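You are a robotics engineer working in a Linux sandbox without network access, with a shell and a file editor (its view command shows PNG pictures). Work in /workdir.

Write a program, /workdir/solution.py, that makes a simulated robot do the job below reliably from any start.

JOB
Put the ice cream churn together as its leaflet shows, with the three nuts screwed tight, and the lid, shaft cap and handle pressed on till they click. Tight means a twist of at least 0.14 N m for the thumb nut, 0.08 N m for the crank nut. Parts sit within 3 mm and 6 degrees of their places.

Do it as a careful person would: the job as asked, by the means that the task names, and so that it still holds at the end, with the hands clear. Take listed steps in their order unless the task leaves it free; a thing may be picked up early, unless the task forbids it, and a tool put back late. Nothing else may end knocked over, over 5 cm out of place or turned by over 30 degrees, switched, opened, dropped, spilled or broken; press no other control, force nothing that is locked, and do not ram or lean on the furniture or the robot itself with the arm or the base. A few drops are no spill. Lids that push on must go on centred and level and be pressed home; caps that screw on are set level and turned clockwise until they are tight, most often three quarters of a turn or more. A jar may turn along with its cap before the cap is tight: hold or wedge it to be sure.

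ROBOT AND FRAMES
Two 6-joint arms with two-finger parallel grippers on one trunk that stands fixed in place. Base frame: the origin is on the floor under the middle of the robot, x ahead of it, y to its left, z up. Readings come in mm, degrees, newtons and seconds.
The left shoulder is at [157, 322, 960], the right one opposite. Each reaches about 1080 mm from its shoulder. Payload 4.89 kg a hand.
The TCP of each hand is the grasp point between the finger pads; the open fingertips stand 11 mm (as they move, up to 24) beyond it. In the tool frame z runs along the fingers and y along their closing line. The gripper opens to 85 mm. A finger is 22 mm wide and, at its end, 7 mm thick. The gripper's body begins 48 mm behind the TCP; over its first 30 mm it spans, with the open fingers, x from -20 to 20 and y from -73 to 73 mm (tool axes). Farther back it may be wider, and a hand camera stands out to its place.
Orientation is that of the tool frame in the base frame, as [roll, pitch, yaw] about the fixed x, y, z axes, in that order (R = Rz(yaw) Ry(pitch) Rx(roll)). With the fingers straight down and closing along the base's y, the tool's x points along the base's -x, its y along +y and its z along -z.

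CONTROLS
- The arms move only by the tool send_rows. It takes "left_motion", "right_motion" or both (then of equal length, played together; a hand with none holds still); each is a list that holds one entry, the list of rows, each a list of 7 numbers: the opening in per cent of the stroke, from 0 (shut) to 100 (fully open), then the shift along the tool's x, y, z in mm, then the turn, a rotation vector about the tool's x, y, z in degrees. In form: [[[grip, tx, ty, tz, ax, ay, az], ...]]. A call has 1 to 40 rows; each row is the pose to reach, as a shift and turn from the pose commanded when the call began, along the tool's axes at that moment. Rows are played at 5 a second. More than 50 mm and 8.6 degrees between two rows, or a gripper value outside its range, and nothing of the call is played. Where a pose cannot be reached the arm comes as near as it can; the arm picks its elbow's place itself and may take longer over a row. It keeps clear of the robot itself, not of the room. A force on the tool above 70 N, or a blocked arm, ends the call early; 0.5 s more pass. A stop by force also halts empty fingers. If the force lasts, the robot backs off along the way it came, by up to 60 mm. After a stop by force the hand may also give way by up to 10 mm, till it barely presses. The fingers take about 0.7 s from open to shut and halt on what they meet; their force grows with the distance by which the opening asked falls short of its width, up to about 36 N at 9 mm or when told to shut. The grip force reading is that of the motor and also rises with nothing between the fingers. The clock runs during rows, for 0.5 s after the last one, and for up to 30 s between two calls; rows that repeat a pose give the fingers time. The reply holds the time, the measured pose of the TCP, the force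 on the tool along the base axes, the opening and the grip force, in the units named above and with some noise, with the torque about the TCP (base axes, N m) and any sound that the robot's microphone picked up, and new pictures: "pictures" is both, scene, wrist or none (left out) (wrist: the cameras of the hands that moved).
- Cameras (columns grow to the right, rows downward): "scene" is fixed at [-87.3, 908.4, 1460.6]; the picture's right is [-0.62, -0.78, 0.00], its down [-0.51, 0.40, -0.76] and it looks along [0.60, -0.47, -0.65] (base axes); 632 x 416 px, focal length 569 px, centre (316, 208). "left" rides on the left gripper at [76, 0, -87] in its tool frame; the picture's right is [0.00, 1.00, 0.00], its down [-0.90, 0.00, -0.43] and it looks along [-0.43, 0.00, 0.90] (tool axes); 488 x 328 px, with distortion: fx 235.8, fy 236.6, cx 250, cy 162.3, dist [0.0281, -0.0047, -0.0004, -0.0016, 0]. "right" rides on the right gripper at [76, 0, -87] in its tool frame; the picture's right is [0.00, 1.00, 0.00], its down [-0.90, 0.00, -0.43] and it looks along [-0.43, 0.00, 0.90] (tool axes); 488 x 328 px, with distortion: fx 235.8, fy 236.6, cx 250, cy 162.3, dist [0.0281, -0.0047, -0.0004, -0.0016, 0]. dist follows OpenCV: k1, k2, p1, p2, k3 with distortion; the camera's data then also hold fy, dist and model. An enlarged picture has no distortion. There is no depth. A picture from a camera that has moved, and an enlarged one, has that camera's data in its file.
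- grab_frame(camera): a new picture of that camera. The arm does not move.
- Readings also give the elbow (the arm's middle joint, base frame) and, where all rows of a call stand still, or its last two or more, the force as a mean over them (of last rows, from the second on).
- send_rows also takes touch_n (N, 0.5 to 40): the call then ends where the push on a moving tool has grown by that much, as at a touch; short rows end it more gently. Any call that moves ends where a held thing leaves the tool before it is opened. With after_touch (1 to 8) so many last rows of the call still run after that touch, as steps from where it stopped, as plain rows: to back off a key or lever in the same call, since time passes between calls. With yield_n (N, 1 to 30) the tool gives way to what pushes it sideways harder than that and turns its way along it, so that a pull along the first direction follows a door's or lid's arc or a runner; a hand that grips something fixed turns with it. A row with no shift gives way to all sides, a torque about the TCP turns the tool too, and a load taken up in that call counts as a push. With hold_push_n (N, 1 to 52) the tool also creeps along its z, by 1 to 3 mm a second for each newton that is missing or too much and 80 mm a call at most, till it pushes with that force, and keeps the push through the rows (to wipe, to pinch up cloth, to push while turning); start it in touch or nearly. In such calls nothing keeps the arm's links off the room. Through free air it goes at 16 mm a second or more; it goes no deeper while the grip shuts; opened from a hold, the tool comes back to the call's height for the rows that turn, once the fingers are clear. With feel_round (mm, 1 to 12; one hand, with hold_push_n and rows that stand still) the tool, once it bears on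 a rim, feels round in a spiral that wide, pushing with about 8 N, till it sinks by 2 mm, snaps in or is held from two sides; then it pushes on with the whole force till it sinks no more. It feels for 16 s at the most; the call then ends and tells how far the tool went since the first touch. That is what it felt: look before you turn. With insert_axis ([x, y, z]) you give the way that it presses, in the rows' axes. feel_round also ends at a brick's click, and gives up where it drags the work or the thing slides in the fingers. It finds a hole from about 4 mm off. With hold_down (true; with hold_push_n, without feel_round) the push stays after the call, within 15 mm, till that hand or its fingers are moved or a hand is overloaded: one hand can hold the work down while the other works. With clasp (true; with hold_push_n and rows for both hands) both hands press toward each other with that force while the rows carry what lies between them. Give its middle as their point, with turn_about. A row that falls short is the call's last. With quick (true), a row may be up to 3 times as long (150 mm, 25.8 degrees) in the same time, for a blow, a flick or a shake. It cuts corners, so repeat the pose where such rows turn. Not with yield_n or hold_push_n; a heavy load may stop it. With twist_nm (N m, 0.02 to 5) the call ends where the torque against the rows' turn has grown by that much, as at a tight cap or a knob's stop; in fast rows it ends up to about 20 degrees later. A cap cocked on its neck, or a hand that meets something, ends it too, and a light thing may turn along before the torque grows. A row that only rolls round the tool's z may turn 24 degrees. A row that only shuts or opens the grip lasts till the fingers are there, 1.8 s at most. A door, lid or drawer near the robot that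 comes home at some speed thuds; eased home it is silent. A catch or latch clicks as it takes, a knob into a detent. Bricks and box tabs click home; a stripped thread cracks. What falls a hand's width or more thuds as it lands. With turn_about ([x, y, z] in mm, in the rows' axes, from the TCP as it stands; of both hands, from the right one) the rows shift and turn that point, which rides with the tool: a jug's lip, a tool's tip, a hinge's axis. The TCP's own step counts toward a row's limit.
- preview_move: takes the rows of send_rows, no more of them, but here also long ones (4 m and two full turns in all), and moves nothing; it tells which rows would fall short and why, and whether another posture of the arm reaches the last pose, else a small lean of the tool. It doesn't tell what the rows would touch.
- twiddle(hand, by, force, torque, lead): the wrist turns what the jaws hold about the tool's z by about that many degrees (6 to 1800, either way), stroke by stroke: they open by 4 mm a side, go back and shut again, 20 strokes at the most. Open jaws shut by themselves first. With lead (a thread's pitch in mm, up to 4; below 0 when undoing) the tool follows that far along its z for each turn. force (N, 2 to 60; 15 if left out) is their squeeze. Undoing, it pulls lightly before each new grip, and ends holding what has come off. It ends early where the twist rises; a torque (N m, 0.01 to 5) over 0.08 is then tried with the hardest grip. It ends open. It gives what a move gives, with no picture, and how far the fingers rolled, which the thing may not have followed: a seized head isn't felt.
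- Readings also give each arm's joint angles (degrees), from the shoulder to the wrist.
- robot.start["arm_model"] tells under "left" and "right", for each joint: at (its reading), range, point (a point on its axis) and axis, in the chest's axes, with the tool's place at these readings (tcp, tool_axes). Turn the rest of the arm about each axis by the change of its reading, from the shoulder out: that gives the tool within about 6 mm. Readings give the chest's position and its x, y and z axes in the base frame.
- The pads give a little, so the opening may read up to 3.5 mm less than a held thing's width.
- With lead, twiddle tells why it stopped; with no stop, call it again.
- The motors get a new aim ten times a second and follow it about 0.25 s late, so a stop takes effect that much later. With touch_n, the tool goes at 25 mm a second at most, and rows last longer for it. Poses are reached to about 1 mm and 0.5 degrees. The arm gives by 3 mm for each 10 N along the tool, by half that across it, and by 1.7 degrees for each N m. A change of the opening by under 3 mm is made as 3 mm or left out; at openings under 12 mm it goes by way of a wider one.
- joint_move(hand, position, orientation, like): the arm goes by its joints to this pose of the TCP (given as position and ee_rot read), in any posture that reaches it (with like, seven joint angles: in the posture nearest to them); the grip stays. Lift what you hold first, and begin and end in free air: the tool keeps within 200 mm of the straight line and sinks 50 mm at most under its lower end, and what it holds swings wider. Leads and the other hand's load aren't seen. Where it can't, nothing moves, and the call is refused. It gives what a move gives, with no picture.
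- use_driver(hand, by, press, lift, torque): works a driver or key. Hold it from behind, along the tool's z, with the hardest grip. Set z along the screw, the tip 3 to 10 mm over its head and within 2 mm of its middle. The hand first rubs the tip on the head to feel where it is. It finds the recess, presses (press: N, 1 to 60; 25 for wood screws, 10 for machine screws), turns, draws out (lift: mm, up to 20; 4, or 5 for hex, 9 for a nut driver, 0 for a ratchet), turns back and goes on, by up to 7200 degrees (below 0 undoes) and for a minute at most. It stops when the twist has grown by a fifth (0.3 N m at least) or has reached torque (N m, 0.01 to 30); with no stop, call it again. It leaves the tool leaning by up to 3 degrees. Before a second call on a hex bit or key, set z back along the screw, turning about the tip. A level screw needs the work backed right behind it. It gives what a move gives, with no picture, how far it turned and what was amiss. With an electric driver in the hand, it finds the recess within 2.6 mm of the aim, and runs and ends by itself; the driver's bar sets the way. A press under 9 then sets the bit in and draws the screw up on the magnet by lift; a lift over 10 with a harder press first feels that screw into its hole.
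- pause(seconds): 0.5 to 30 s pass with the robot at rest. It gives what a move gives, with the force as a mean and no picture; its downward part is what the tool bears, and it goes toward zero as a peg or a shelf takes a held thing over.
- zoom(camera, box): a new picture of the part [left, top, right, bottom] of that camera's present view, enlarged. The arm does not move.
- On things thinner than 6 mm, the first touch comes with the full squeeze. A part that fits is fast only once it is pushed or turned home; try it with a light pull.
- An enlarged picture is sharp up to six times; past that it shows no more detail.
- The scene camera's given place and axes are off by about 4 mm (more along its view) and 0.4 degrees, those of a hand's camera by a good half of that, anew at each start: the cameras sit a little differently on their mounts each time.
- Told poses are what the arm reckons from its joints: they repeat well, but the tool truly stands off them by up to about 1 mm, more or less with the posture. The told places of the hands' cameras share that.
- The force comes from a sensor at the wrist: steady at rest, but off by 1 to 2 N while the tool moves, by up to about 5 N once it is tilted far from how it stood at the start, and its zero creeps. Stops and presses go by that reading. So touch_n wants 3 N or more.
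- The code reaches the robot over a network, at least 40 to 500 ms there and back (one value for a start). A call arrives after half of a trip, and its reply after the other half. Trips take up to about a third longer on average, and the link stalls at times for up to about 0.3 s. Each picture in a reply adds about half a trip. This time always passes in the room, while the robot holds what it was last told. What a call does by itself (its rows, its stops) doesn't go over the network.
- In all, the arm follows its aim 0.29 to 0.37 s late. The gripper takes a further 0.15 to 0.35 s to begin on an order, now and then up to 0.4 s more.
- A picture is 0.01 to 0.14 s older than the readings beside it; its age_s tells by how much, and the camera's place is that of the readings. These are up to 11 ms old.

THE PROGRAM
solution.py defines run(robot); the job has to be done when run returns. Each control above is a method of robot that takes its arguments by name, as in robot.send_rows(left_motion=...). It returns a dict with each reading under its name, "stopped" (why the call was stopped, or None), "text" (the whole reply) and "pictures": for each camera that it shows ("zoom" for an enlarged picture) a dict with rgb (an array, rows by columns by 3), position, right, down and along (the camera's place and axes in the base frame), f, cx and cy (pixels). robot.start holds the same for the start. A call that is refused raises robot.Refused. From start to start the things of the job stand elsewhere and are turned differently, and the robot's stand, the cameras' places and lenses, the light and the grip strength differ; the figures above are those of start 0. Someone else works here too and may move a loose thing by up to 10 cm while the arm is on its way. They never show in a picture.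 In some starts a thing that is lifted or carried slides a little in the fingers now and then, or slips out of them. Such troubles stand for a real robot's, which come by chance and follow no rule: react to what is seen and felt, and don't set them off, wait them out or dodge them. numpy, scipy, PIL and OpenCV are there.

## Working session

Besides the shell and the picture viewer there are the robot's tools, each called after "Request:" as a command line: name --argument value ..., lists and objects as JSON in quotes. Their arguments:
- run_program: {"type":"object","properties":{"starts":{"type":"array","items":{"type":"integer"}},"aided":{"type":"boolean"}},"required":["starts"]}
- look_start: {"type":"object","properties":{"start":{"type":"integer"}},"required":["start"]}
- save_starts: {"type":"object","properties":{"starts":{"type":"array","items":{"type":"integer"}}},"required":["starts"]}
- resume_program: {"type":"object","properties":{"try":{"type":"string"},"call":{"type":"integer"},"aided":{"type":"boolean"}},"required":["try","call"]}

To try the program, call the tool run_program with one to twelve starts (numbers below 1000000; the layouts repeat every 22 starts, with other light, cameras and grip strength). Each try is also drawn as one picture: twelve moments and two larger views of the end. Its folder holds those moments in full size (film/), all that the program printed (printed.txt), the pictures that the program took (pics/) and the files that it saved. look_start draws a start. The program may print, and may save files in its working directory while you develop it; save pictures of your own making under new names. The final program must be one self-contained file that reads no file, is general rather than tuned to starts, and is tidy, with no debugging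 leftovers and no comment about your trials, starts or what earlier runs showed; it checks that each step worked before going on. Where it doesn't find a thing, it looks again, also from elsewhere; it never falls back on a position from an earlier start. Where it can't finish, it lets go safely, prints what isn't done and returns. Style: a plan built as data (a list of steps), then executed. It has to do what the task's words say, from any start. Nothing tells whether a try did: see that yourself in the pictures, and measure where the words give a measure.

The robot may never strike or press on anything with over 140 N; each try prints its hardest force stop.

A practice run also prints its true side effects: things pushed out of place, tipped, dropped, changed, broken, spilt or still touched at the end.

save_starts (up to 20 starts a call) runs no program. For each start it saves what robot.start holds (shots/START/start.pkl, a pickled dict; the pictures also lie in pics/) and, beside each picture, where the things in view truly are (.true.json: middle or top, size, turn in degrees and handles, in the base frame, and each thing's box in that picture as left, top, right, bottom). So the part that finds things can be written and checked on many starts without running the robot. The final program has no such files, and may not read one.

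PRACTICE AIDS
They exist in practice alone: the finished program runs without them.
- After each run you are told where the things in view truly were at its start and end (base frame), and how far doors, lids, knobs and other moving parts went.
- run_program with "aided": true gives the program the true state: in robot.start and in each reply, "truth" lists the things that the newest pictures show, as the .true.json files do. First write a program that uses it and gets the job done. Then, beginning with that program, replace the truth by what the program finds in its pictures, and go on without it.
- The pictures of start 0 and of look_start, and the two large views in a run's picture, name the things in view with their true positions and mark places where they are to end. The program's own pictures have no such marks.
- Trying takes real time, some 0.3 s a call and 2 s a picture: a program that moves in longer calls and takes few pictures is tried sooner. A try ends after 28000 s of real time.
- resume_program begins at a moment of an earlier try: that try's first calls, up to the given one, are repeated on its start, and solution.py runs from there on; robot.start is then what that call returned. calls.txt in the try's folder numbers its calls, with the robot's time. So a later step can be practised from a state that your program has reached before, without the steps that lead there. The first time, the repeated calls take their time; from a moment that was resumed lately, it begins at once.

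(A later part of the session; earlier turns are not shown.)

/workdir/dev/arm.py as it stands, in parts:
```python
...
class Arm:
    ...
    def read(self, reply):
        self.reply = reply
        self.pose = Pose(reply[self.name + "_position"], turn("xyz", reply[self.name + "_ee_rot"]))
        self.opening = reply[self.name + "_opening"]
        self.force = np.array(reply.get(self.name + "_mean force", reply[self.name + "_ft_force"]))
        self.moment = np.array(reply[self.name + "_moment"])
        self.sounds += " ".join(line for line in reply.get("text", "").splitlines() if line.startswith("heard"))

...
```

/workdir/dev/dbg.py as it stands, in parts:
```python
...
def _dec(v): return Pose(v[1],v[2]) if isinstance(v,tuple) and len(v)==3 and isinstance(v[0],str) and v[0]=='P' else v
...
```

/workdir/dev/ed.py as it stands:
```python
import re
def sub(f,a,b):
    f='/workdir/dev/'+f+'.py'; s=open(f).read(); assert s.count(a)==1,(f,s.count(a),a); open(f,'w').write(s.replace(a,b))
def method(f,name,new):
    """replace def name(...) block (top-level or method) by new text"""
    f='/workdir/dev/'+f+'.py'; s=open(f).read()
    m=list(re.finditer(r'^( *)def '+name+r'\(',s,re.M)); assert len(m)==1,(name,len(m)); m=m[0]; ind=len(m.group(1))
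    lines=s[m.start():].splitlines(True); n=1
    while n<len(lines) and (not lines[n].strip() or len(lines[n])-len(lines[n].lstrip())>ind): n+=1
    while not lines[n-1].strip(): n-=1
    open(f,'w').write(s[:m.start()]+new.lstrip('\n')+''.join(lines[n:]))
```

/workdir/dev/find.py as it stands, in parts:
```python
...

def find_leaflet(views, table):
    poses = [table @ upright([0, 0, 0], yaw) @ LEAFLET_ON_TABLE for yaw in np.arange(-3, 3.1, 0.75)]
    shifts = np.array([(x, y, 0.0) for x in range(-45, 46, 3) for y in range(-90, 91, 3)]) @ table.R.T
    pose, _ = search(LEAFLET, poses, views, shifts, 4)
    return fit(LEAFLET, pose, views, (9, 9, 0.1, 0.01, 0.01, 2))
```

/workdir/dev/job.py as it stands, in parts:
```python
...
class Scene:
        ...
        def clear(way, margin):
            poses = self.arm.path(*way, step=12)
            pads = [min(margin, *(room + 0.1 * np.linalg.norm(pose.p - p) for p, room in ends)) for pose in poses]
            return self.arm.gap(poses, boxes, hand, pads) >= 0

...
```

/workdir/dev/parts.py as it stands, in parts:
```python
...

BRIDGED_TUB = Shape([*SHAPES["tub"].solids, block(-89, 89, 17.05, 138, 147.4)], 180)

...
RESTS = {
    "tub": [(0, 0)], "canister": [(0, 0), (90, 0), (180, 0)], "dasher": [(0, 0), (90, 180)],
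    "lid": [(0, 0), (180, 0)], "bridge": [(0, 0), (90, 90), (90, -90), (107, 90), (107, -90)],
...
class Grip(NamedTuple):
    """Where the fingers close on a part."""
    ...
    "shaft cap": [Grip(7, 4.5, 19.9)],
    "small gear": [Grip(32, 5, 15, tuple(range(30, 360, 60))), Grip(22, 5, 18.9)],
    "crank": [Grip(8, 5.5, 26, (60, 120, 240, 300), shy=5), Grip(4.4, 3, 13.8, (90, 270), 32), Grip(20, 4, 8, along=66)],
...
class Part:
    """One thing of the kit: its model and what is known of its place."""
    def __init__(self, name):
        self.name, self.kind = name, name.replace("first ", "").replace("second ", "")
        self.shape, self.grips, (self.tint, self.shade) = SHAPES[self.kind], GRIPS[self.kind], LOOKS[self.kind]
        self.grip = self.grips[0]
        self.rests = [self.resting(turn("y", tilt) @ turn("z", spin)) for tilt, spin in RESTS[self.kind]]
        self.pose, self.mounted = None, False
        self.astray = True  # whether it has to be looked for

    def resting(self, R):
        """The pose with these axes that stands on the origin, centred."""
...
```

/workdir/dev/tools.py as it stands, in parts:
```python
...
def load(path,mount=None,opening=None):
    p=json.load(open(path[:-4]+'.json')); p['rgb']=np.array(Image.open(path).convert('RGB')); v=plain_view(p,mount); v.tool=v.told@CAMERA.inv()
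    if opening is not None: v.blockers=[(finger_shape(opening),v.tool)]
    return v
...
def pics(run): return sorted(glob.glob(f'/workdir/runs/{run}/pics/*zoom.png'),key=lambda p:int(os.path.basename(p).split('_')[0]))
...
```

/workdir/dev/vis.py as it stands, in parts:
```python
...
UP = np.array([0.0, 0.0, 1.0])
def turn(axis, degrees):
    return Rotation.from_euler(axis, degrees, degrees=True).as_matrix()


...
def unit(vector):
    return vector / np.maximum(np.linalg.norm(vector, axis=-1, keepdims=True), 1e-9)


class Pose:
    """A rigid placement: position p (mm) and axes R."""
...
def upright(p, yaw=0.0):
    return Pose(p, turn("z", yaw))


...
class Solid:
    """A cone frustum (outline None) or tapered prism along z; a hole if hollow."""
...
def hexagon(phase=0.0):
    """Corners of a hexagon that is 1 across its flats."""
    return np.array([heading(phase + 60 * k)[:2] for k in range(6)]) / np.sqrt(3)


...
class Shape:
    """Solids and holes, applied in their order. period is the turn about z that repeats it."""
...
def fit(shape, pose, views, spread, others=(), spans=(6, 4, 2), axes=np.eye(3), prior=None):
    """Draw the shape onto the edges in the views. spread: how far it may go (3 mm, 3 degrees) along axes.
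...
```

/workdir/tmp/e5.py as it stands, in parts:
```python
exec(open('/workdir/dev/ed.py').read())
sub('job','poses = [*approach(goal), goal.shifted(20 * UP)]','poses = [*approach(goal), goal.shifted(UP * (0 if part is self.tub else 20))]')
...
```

```bash
cd /workdir; cat > tmp/e.py <<'E'
exec(open('/workdir/dev/ed.py').read())
sub('parts','''BRIDGED_TUB = ''','''# The rims of the countersinks by which the undersides of these parts differ from their tops.
COUNTERSINKS = {"thumb nut": Shape([Solid(0, 0.01, 4.95)]), "large gear": Shape([Solid(0, 0.01, 10.6, outline=hexagon(30))], 60)}
BRIDGED_TUB = ''')
sub('parts','"dasher": [(0, 0), (90, 180)]','"dasher": [(0, 0), (90, 180), (90, 0)]')
sub('parts','''Grip(22, 5, 18.9)],''','''Grip(22, 5, 18.9), Grip(27, 4, 18.9)],''')
sub('parts','''        self.astray = True  # whether it has to be looked for
''','''        self.astray = True  # whether it has to be looked for
        self.upset = False  # whether it may have turned over
''')
sub('find','''def find_leaflet(''','''def right_way_up(part, pose, views):
    """The pose or its reverse, by whether the face in sight has the countersink of the part's underside."""
    reverse, vote = pose @ Pose(UP * part.shape.height, turn("x", 180)), 0.0
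    for view in views:
        for sign, side in ((1, pose), (-1, reverse)):
            if side.R[:, 2] @ unit(side.p - view.camera.p) > 0.55:
                quality = fit(COUNTERSINKS[part.kind], side, [view], (0.15, 0.15, 0.15, 0.01, 0.01, 0.01), spans=(2, 2))[1]
                note("   countersink", sign, quality)  #DBG
                vote += sign * (quality - 0.5)
    return pose if vote >= 0 else reverse


def find_leaflet(''')
E
python3 tmp/e.py
cat > dev/t_polar.py <<'E'
exec(open('/workdir/dev/tools.py').read())
import re
L2=[]
def note(*a): L2.append(a)
res={}
for run in sys.argv[1:]:
    calls=[l.split() for l in open(f'/workdir/runs/{run}/calls.txt') if l[0].isdigit()]
    zs=[int(c[0]) for c in calls if c[-1]=='zoom']; P=dict(zip(zs,pics(run)))
    st=sorted(glob.glob(f'/workdir/runs/{run}/state_*.pkl'),key=lambda p:int(p.split('_')[-1][:-4]))[-1]
    mount=_dec(pickle.load(open(st,'rb'))['arms']['arm']['mount']); L=open(f'/workdir/runs/{run}/moves.txt').read().split('\n'); n=0
    for i,l in enumerate(L):
        if l.startswith('# '): n=int(l.split()[1])
        m=re.match(r'>> measure (.*thumb nut|large gear) (\S+) \[(.*?)\] (\S+) (\S+) moved.* t(\d+) z740',l)
        if m and L[i+2].startswith('>> colour') and float(m[5])<3 and float(m[2])>.4:
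            part=Part(m[1]); pose=upright(np.array(m[3].split(),float),float(m[4])); vs=[load(P[z],mount) for z in [z for z in zs if z<=n][-2:]]
            pose,q=fit(part.shape,pose,vs,(1,1,1,.01,.01,2)); L2.clear(); right_way_up(part,pose,vs)
            res.setdefault((part.kind,int(m[6])>90),[]).append('/'.join(f'{a[2]:.2f}'[1:] for a in L2))
for k,v in res.items(): print(k,' '.join(v))
E
python3 dev/t_polar.py 024_start11 024_start5 024_start8 022_start0 022_start3 020_start37 020_start44 020_start46 020_start53
```

```text
('thumb nut', True) .74/.60 .74/.62 .85/.59 .72/.65 .84/.62 .72/.63 .71/.58 .76/.55 .79/.64 .84/.80 .75/.75 .77/.67 .74/.66 .77/.67 .74/.65 .77/.60 .76/.60 .71/.60 .82/.62
('thumb nut', False) .21/.00 .77/.59 .37/.11 .24/.42 .28/.12 .40/.36 .08/.19 .03/.24 .31/.27 .19/.11 .40/.14 .30/.32 .28/.02 .42/.24 .24/.07 .12/.22 .31/.30 .09/.02 .25/.04 .29/.00 .33/.06 .37/.02
('large gear', True) .94/.74 .82/.83 .00/.73
('large gear', False) .00/.07 .00/.00 .00/.00 .00/.00 .00/.00 .00/.00
```

```bash
cd /workdir; ls; ls dev; wc -l dev/*.py | tail -40; ls runs | tail -20
```

```text
dev
pics
runs
shots
solution.py
start0
tmp
all.sh
arm.py
base0.py
build.py
bundle.py
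dbg.py
e1.py
e2.py
ed.py
find.py
fitdims.py
job.py
mock.py
mont.py
ortho.py
parts.py
shapes.py
t_polar.py
t_stand.py
t_survey.py
t_table.py
tools.py
v.sh
vis.py
x_flip.py
x_quick.py
x_survey.py
   247 dev/arm.py
    84 dev/base0.py
    10 dev/build.py
    21 dev/bundle.py
    81 dev/dbg.py
    13 dev/e1.py
    47 dev/e2.py
    11 dev/ed.py
   264 dev/find.py
    15 dev/fitdims.py
  1079 dev/job.py
    98 dev/mock.py
    20 dev/mont.py
    23 dev/ortho.py
   127 dev/parts.py
    28 dev/shapes.py
    18 dev/t_polar.py
    42 dev/t_stand.py
    26 dev/t_survey.py
     9 dev/t_table.py
    53 dev/tools.py
   485 dev/vis.py
     1 dev/x_flip.py
    21 dev/x_quick.py
    17 dev/x_survey.py
  2840 total
019_start56
019_start58
019_start61
020_start37
020_start44
020_start46
020_start53
021_start53
022_start0
022_start12
022_start16
022_start3
023_start100
023_start101
023_start102
023_start103
024_start10
024_start11
024_start5
024_start8
```

```bash
cd /workdir; sed -n 1,420p dev/job.py
```

```text
# ---------------------------------------------------------------- the plan

CRANK_BEARING = -60.0  # from the line that runs from the shaft to the pin, as the leaflet shows it from above


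def any_way(parts):
    return np.arange(0.0, 360.0, 15.0)


def across_tub(parts):
    return parts["tub"].pose.yaw + np.array([0.0, 180.0])


def on_shaft(parts):
    return parts["dasher"].pose.yaw + np.arange(30.0, 390.0, 60.0)


def in_mesh(parts):
    """The small gear's yaws that put a gap against the large gear's nearest tooth and let the crank point inward."""
    line = parts["bridge"].pose.yaw
    yaws = 198 - 1.8 * wrap(parts["large gear"].pose.yaw - line, 20) + np.arange(0.0, 360.0, 36.0)
    return line + yaws[np.abs(wrap(yaws + 30, 180)) < 32]


def inward(parts):
    """The crank's yaw that has its end over the tub's foot, where pressing on the handle cannot tip the churn."""
    line = parts["bridge"].pose.yaw
    return [line + 180 + wrap(parts["small gear"].pose.yaw + 30 - line, 180)]


class Step(NamedTuple):
    part: str
    onto: str
    seat: tuple  # of the part's foot, in the frame of the part that it goes onto
    entry: float  # how far over its seat the part first meets the work
    yaws: object = any_way
    beside: str = ""  # a second part that it has to fit
    finish: str = ""  # "press" or "screw"
    stand: float = 0.0  # how far over its seat it stands till it is pressed or screwed home
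    pitch: float = 0.0
    twist: float = 0.0


STEPS = [
    Step("canister", "tub", (0, 0, 12), 88),
    Step("dasher", "canister", (0, 0, 4), 104),
    Step("lid", "canister", (0, 0, 101), 52, beside="dasher", finish="press", stand=1.6),
    Step("bridge", "tub", (0, 0, 138), 27, across_tub),
    Step("first thumb nut", "tub", (76, 0, 147.8), 12.2, finish="screw", stand=7.3, pitch=1.25, twist=0.14),
    Step("second thumb nut", "tub", (-76, 0, 147.8), 12.2, finish="screw", stand=7.3, pitch=1.25, twist=0.14),
    Step("large gear", "dasher", (0, 0, 132), 17, on_shaft),
    Step("shaft cap", "large gear", (0, 0, 10), 7.5, finish="press", stand=1.6),
    Step("small gear", "bridge", (35, 0, 10), 50, in_mesh, beside="large gear"),
    Step("crank", "small gear", (0, 0, 26), 24, inward),
    Step("crank nut", "bridge", (35, 0, 50.5), 9.5, finish="screw", stand=6.0, pitch=1.0, twist=0.08),
    Step("handle", "crank", (66, 0, 8.8), 18, finish="press", stand=1.6),
]


# ---------------------------------------------------------------- the workplace

SEARCH_ORDER = ("tub", "bridge", "lid", "large gear", "small gear", "handle", "first thumb nut", "second thumb nut",
                "canister", "dasher", "shaft cap", "crank", "crank nut")
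PARKED = Pose([-20, -900, 1100], tool_axes(-60))
OWN_BODY = [box(Pose(), (-40, 170), (-540, 540), (700, 820)), box(Pose([60, -420, 0]), (0, 0), (0, 0), (800, 1060), 100),
            box(Pose([185, -470, 0]), (0, 0), (0, 0), (860, 1480), 95)]
# Places for the camera and the points that it looks at, in the table's frame.
FRONT_EYES = [((-220, y, 480), (-110, 0.75 * y, 0)) for y in (230, 0, -230)]
SIDE_EYES = [((-140, -290, 360), (30, -290, 0)), ((-330, 0, 350), (-110, 0, 0)), ((-150, 290, 340), (90, 290, 0))]
LOW_EYES = [((-90, y, 370), (-50, y, 0)) for y in (-270, -90, 90, 270)]
SIDESTEPS = ((-65, 0, 0), (-55, 0, -25), (-35, 50, -5), (-35, -50, -5), (0, 60, -5), (0, -60, -5), (50, 0, -20))
TUB_STATIONS = [(yaw, [(back, height), (back, height + 50)]) for yaw, back, height in (
    (90, 60, 230), (0, 150, 200), (0, -30, 290), (-90, 90, 220), (-170, 40, 240), (170, 110, 260), (45, 120, 240),
    (-45, 120, 240), (20, 200, 160))]
CLOSE_STATIONS = [(yaw, [(100, 170), (100, 230), (60, 280), (90, 330), (20, 340)]) for yaw in (100, 0, -100, -160, 50, -50, 160)]
CLOSE_STATIONS += [(yaw, [(170, 200), (230, 220), (290, 240)]) for yaw in (30, -30, 0)]
CARRY_HEIGHTS = (14, 28, 45, 75, 120, 150)
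TRANSIT_HEIGHTS = (180, 205, 240, 280, 330)
MARGIN = 12.0
MOST_LEAN = 72
SHORT_STROKE, LONG_STROKE = 70, 170
ATTEMPTS = 8


class Scene:
    """What is known of the table and the things on it, and the moves and looks that keep it known."""

    def __init__(self, robot):
        self.arm, self.helper = Arm(robot, "left"), Arm(robot, "right")
        self.parts = {name: Part(name) for name in SEARCH_ORDER}
        self.tub = self.parts["tub"]
        self.table = find_table([plain_view(picture) for picture in robot.start["pictures"].values()])
        self.leaflet, self.hue = self.table @ LEAFLET_ON_TABLE, None
        self.held, self.hold, self.held_width = None, None, 0.0  # the part in the hand, and its pose in the tool frame
        self.misses = []  # the grasps tried since a part was last taken: where the part seemed to be, and the tool's pose

    def placed(self, *without):
        return [part for part in self.parts.values() if part.pose and part is not self.held and part not in without
                and (part is self.tub or not part.astray)]

    def loose(self, *without):
        return [part for part in self.placed(self.tub, *without) if not part.mounted]

    def riders(self, part):
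        return [other for other in self.parts.values() if other.mounted] if part is self.tub else []

    def things(self, *without):
        """Shapes and poses of all that stands on the table, but for some parts."""
        furniture = [(LEAFLET, self.leaflet), (STAND, upright(self.leaflet.p, self.leaflet.yaw))]
        return furniture + [(part.shape, part.pose) for part in self.placed(*without)]

    def subject(self, part):
        """The shape to look for and the things that may hide it. A bridged tub shows its turn by the bridge."""
        bridge = self.parts["bridge"]
        return (BRIDGED_TUB, self.things(part, bridge)) if part is self.tub and bridge.mounted else (part.shape, self.things(part))

    def obstacles(self, *without, sunk=0.0):
        """The table, with its top lowered by sunk, the rest of the robot, the bench, the leaflet and the parts."""
        boxes = [box(self.table, (-300, 300), (-380, 380), (-60, -sunk)), *OWN_BODY,
                 box(self.table, (-30, 900), (365, 1200), (-30, 175)), box(self.leaflet, (0, 100), (-213, 213), (0, 308))]
        return boxes + [one for part in self.placed(*without) for one in boxes_of(part.shape, part.pose)]

    def hand(self):
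        """Balls in the tool frame for the hand and what it holds."""
        if self.held:
            return np.vstack([hand_balls(self.held_width), carried(self.held.shape.balls, self.hold)])
        return travel_balls(self.arm.width)

    def free(self, pose):
        return self.arm.gap([pose], self.obstacles(), self.hand())

    def raised(self, pose, height):
        """The pose lifted till hand and load are so high over the table, and drawn in till it is within reach."""
        balls = carried(self.hand(), pose)
        pose = pose.shifted(UP * max(0.0, TABLE_Z + height - (balls[:, 2] - balls[:, 3]).min()))
        for _ in range(25):
            if self.arm.spare(pose) > 8:
                break
            pose = pose.shifted(10 * unit(level(self.arm.base - pose.p)))
        return pose

    def route(self, start, goal):
        """Stations of a clear way, or None. Loads go as low as they can, the empty hand over the top of all."""
        boxes, hand = self.obstacles(), self.hand()
        ends = [(end.p, self.free(end) - 1) for end in (start, goal)]

        def clear(way, margin):
            poses = self.arm.path(*way, step=12)
            pads = [min(margin, *(room + 0.1 * np.linalg.norm(pose.p - p) for p, room in ends)) for pose in poses]
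            return self.arm.gap(poses, boxes, hand, pads) >= 0

        def climbs(pose, height):
            top, back = self.raised(pose, height), pose @ Pose([0, 0, -70])
            yield [pose, top]
            yield [pose, back, self.raised(back, height)]
            for shift in (reach * heading(angle) for reach in (25, 60) for angle in range(0, 360, 45)):
                yield [pose, pose.shifted(shift + UP * min(25, top.p[2] - pose.p[2])), self.raised(top.shifted(shift), height)]

        for margin in (MARGIN, 5, 1.5) if ends[1][1] > -1 else ():
            if np.linalg.norm(level(goal.p - start.p)) < 90 and clear([start, goal], margin):
                return [start, goal]
            for height in (*(CARRY_HEIGHTS if self.held else ()), *TRANSIT_HEIGHTS):
                up, down = (next((way for way in climbs(end, height) if clear(way, margin)), None) for end in (start, goal))
                if up and down and clear([up[-1], down[-1]], margin):
                    way = up + down[::-1]
                    return [start] + [b for a, b in zip(way, way[1:]) if max(apart(a, b)) > 0.01]
        return None

    def move(self, poses, **options):
        """Play poses with the working arm. Returns why it stopped; a part that slips out is trouble."""
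        stopped = self.arm.play(poses, **options)
        if self.held and (self.arm.opening < self.held_width - 4 or "left the tool" in (stopped or "")):
            part, self.held = self.held, None
            part.pose, part.astray = self.arm.pose @ self.hold, True
            raise Trouble(f"the {part.name} slipped out of the fingers")
        return stopped

    def go(self, *goals):
        """Move through free air to each of the goals in turn."""
        arm, stations = self.arm, [self.arm.aim]
        for goal in goals:
            way = self.route(stations[-1], goal)
            if way is None:
                raise Trouble("there is no clear way for the arm")
            stations += way[1:]
        poses = arm.path(*stations, step=60 if self.held else 100, swing=20, eased=True)
        stopped = self.move([*poses, goals[-1]], quick=True)
        arm.aim = arm.pose
        if stopped:
            raise Trouble(f"the arm was stopped on its way ({stopped})")

    def spread(self, width):
        """Give the empty fingers this opening, first getting clear if they lack the room."""
        arm = self.arm
        if abs(width - arm.width) > 1:
            if arm.gap([arm.aim], self.obstacles(), np.vstack([self.hand(), travel_balls(width)])) < 4:
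                self.go(self.raised(arm.aim, TRANSIT_HEIGHTS[2]))
            arm.play([arm.aim], [width])

    def past_hand(self, view):
        """The view, knowing that the held part hides some of it."""
        if self.held:
            view.blockers.append((self.held.shape, view.tool @ self.hold))
        return view

    def survey_views(self, eyes):
        """Overlapping enlarged views of the table."""
        views = []
        self.spread(STROKE)
        for eye, target in eyes:
            pose = self.raised(gaze(self.table(eye), self.table(target), self.table.yaw, 0), TRANSIT_HEIGHTS[0])
            for pull in (0, 40, 80, 120):
                station = pose.shifted(pull * unit(level(self.arm.base + [350, 0, 0] - pose.p)))
                if self.free(station) > MARGIN and self.route(self.arm.aim, station):
                    self.go(station)
                    views += [self.arm.zoom(np.array([u, v]), 0.28) for u in (0.28, 0.72) for v in (0.28, 0.72)]
                    break
        return views

    def views_round(self, centre, points, stations, count, screens=()):
        """Views of the points from the first few places that allow it: bearings, each with (back, up) choices."""
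        views = []
        self.spread(STROKE)
        for yaw, choices in stations:
            yaw += bearing(centre - self.arm.base)
            for eye in (centre + UP * height - back * heading(yaw) for back, height in choices):
                pose = gaze(eye, centre, yaw, -8)
                if len(views) < count and self.free(pose) > MARGIN and not hidden_from(eye, centre, screens) and (
                        self.route(self.arm.aim, pose)):
                    self.go(pose)
                    views.append(self.arm.look(points))
                    break
        return views

    def survey(self):
        """Find the table's edges, the leaflet and the parts, and learn how the hand camera sits."""
        views = self.survey_views(FRONT_EYES)
        self.find_furniture(views)
        missing = [part for part in self.parts.values() if not self.pick_out(part, views, 0.45)]
        if missing:
            views += self.survey_views(SIDE_EYES)
            for part in missing:
                self.pick_out(part, views, 0.45)
        self.calibrate()
        for view in views:
            view.camera = view.told @ self.arm.mount
        self.find_furniture(views)
        self.review(self.loose(), views)

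    def find_furniture(self, views):
        top, _ = fit(TABLE, self.table.shifted(-18 * UP), views, (12, 12, 0.1, 0.01, 0.01, 1.5), spans=(14, 8, 4))
        self.table = top.shifted(18 * UP)
        self.hue, self.leaflet = table_hue(views, self.table), find_leaflet(views, self.table)[0]
        note("furniture", self.table.p, self.table.yaw, self.table.inv()(self.leaflet.p), len(views))  #DBG

    def relocate(self, part, pose):
        """Note a part's new pose; what is mounted goes along with the tub."""
        for rider in self.riders(part):
            rider.pose = pose @ part.pose.inv() @ rider.pose
        part.pose, part.astray = pose, False

    def pick_out(self, part, views, least):
        """Look in the views for a part that rests in its usual way; tells whether it is there."""
        riders = self.riders(part)
        pose, score = find_part(part, self.subject(part)[0], views, self.table, self.hue, self.things(part, *riders), riders)
        note("pick_out", part.name, score, pose and pose.p, pose and pose.yaw, pose and pose.tilt, truth(self, part))  #DBG
        if score > least:
            if riders and abs(wrap(pose.yaw - part.pose.yaw)) > 90:
                pose = swung(pose, pose.p, 180)
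            self.relocate(part, pose)
        return score > least

    def review(self, parts, views):
        """Check in the views that the parts are where they are thought to be, and follow those that have moved."""
        for part in parts:
            shape, others = self.subject(part)
            seen = best_views(views, part.middle, self.things(part, *self.riders(part)), 3)
            if seen:
                pose, quality = fit(shape, part.pose, seen, (4, 4, 0.5, 0.01, 0.01, 4), others, (8, 5, 3))
                score = confidence(part, pose, quality, seen, self.hue, self.things(part))
                note("review", part.name, score, pose.p, truth(self, part))  #DBG
                if score > 0.5:
                    self.relocate(part, pose)
                else:
                    self.pick_out(part, views, 0.6)

    def eyes_near(self, point):
        x, y, _ = self.table.inv()(point)
        return [((x - 130, y + side, 400), (x - 30, y, 0)) for side in (-60, 60)]

    def scrutinise(self, part, middle, wide):
        """Look closely at a place where the wide views seem to show a part; tells whether it lies there."""
        views = self.views_round(middle, ball(middle, 1.2 * part.shape.size + 10), CLOSE_STATIONS, 3, self.things(part))
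        views += best_views(wide, middle, self.things(part), max(0, 2 - len(views)))
        keep(self, part, "close", views, middle)  #DBG
        pose, score = attitude(part, middle, views, self.hue, self.things(part)) if len(views) > 1 else (None, 0.0)
        note("scrutinise", part.name, score, len(views), pose and pose(part.shape.centre), pose and pose.tilt, truth(self, part))  #DBG
        if score > 0.4:
            self.relocate(part, pose)
        return score > 0.4

    def hunt(self, part):
        """Look for a part that is not where it was thought to be: nearby first, then from all over, then from lower down."""
        nearby, places = [self.eyes_near(part.middle)] if part.pose else [], [place for place, _ in self.misses]
        mirages = [place for place in places if sum(np.linalg.norm(place - other) < 10 for other in places) > 2]
        part.astray = True
        for rounds, tried in (((*nearby, FRONT_EYES, SIDE_EYES), mirages), ((LOW_EYES, *nearby), [])):
            views = []
            for eyes in rounds:
                views += self.survey_views(eyes)
                if part is self.tub:
                    if self.pick_out(part, views, 0.45):
                        return
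                    continue
                self.review([self.tub, *self.loose()], views)
                keep(self, part, "wide", views, None)  #DBG
                middles = [pose(part.shape.centre) for pose in guesses(part, views, self.table, self.hue, self.things())]
                if self.try_places(part, middles, views, tried, 2) or (
                        eyes in (FRONT_EYES, LOW_EYES) and self.search_tub(part, tried)):
                    return
        raise Lost(f"the {part.name} is nowhere to be seen")

    def try_places(self, part, middles, wide, tried, count):
        """Scrutinise the first few of the places that are not among those tried; tells whether the part was there."""
        limit = len(tried) + count
        for middle in middles:
            if len(tried) < limit and all(np.linalg.norm(middle - other) > 0.5 * part.shape.size + 5 for other in tried):
                tried.append(middle)
                if self.scrutinise(part, middle, wide):
                    return True
        return False

    def search_tub(self, part, tried):
        """Look for a part that may have fallen into the tub or onto the work."""
        centre = self.tub.pose(UP * 120)
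        views = self.views_round(centre, ball(centre, 110), TUB_STATIONS, 5)
        keep(self, part, "tub", views, None)  #DBG
        return self.try_places(part, perches(part, self.tub.pose, views, self.hue, self.things(), 6), views, tried, 3)

    def tub_outline(self):
        return self.tub.pose(self.tub.shape.corners * [1.12, 1.12, 1.05])

    def calibrate(self):
        """Learn how the hand camera sits, from views of the tub from several sides."""
        for attempt in range(3):
            if attempt or self.tub.astray:
                self.hunt(self.tub)
            centre = self.tub.pose(UP * 100)
            views = self.views_round(centre, self.tub_outline(), TUB_STATIONS, 5)
            mount, pose, misfit = calibrate(self.tub.shape, upright([*centre[:2], TABLE_Z], self.tub.pose.yaw), views)
            quality = min(fit(self.tub.shape, pose, [view], (0.1,) * 6, spans=(2,))[1] for view in views)
            note("calibrate", len(views), mount.p, rotvec(mount.R), pose.p, pose.yaw, misfit, quality)  #DBG
            if len(views) > 2 and misfit < 1 and quality > 0.45:
                self.arm.mount, self.tub.pose = mount, pose
                return
        raise Trouble("the views of the tub do not agree")

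    def sight(self, hover, *subjects):
        """Go to hover by way of a place beside it. For each set of points, views from both places."""
        marks, fingers = np.vstack(subjects), finger_shape(self.arm.width)

        def hidden(pose):
            return fingers.hides(pose.inv()(marks), CAMERA.p).mean()

        need = max(4, min(MARGIN, self.free(hover)) - 2)
        beside = [pose for pose in (hover @ Pose(shift) for shift in SIDESTEPS) if self.free(pose) > need]
        beside = [pose for _, pose in sorted(enumerate(beside), key=lambda pair: hidden(pair[1]) + 0.06 * pair[0])]
        views = []
        for station in (*beside[:1], hover):
            self.go(station)
            views.append([self.arm.look(points) for points in subjects])
        return [list(column) for column in zip(*views)]

    def measure(self, part, views, reach, turning, spread):
        """Fit a part within reach (mm) and turning (degrees) of its known pose. Returns the pose and its quality."""
        (shape, others), standing = self.subject(part), part.pose.tilt < 20
        turning, pivot = min(turning, shape.period / 2) if standing else turning, part.pose.p if part.mounted else part.middle
        poses = [swung(part.pose, pivot, angle) for angle in np.arange(-(turning // 4), turning // 4 + 1) * 4]
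        pose, _ = search(shape, poses, views, disc_of(reach, 1.0), 1.5, others)
        spread = (*spread[:5], spread[5] if turning else 0.01)
        if turning and standing and shape.period < 360:
            pose, _ = fit(shape, Pose(pose.p, part.pose.R), views, (*spread[:5], 0.01), others, (4,))
            pose = best_turn(shape, pose, views, min(turning, 16), others)
        pose, quality = fit(shape, pose, views, spread, others)
        note("measure", part.name, quality, pose.p, pose.yaw, pose.tilt, "moved", pose.p - part.pose.p, wrap(pose.yaw - part.pose.yaw), truth(self, part))  #DBG
        show(part, pose, views, others)  #DBG
        return pose, quality

    def overhead(self, point):
        """A tool pose with the fingertips at a point and the most room, as near the present roll as can be."""
        poses = [Pose(point + UP * fingertip(12), tool_axes(self.arm.aim.yaw + 180 + angle))
                 for angle in sorted(range(-180, 180, 15), key=abs)]
        return first_or_best(poses, self.free, 10)[0] or poses[0]

    def inspect(self, point, focus):
        """Go over a point of the work and measure the tub. Returns close views of the points in focus."""
        for _ in range(2):
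            local, home = self.tub.pose.inv()(np.vstack([point, focus])), unit(level(self.arm.base - point))
            hovers = (self.overhead(point + UP * rise + home * pull) for rise, pull in ((0, 0), (15, 0), (30, 0), (30, 30), (50, 70)))
            hover, _ = first_or_best(hovers, self.free, 8)
            if hover is None:
                raise Trouble("the work is out of reach")
            whole, close = self.sight(hover, self.tub_outline(), focus)
            pose, quality = self.measure(self.tub, whole, 12, 14, (4, 4, 0.7, 0.01, 0.01, 3))
            if quality > 0.55:
                self.relocate(self.tub, pose)
                return close
            self.hunt(self.tub)
            point, focus = self.tub.pose(local[0]), self.tub.pose(local[1:])
        raise Trouble("the tub cannot be made out")


# ---------------------------------------------------------------- taking and carrying

class Grasp(NamedTuple):
    tool: Pose  # in the part's frame
    width: float
    line: float
```

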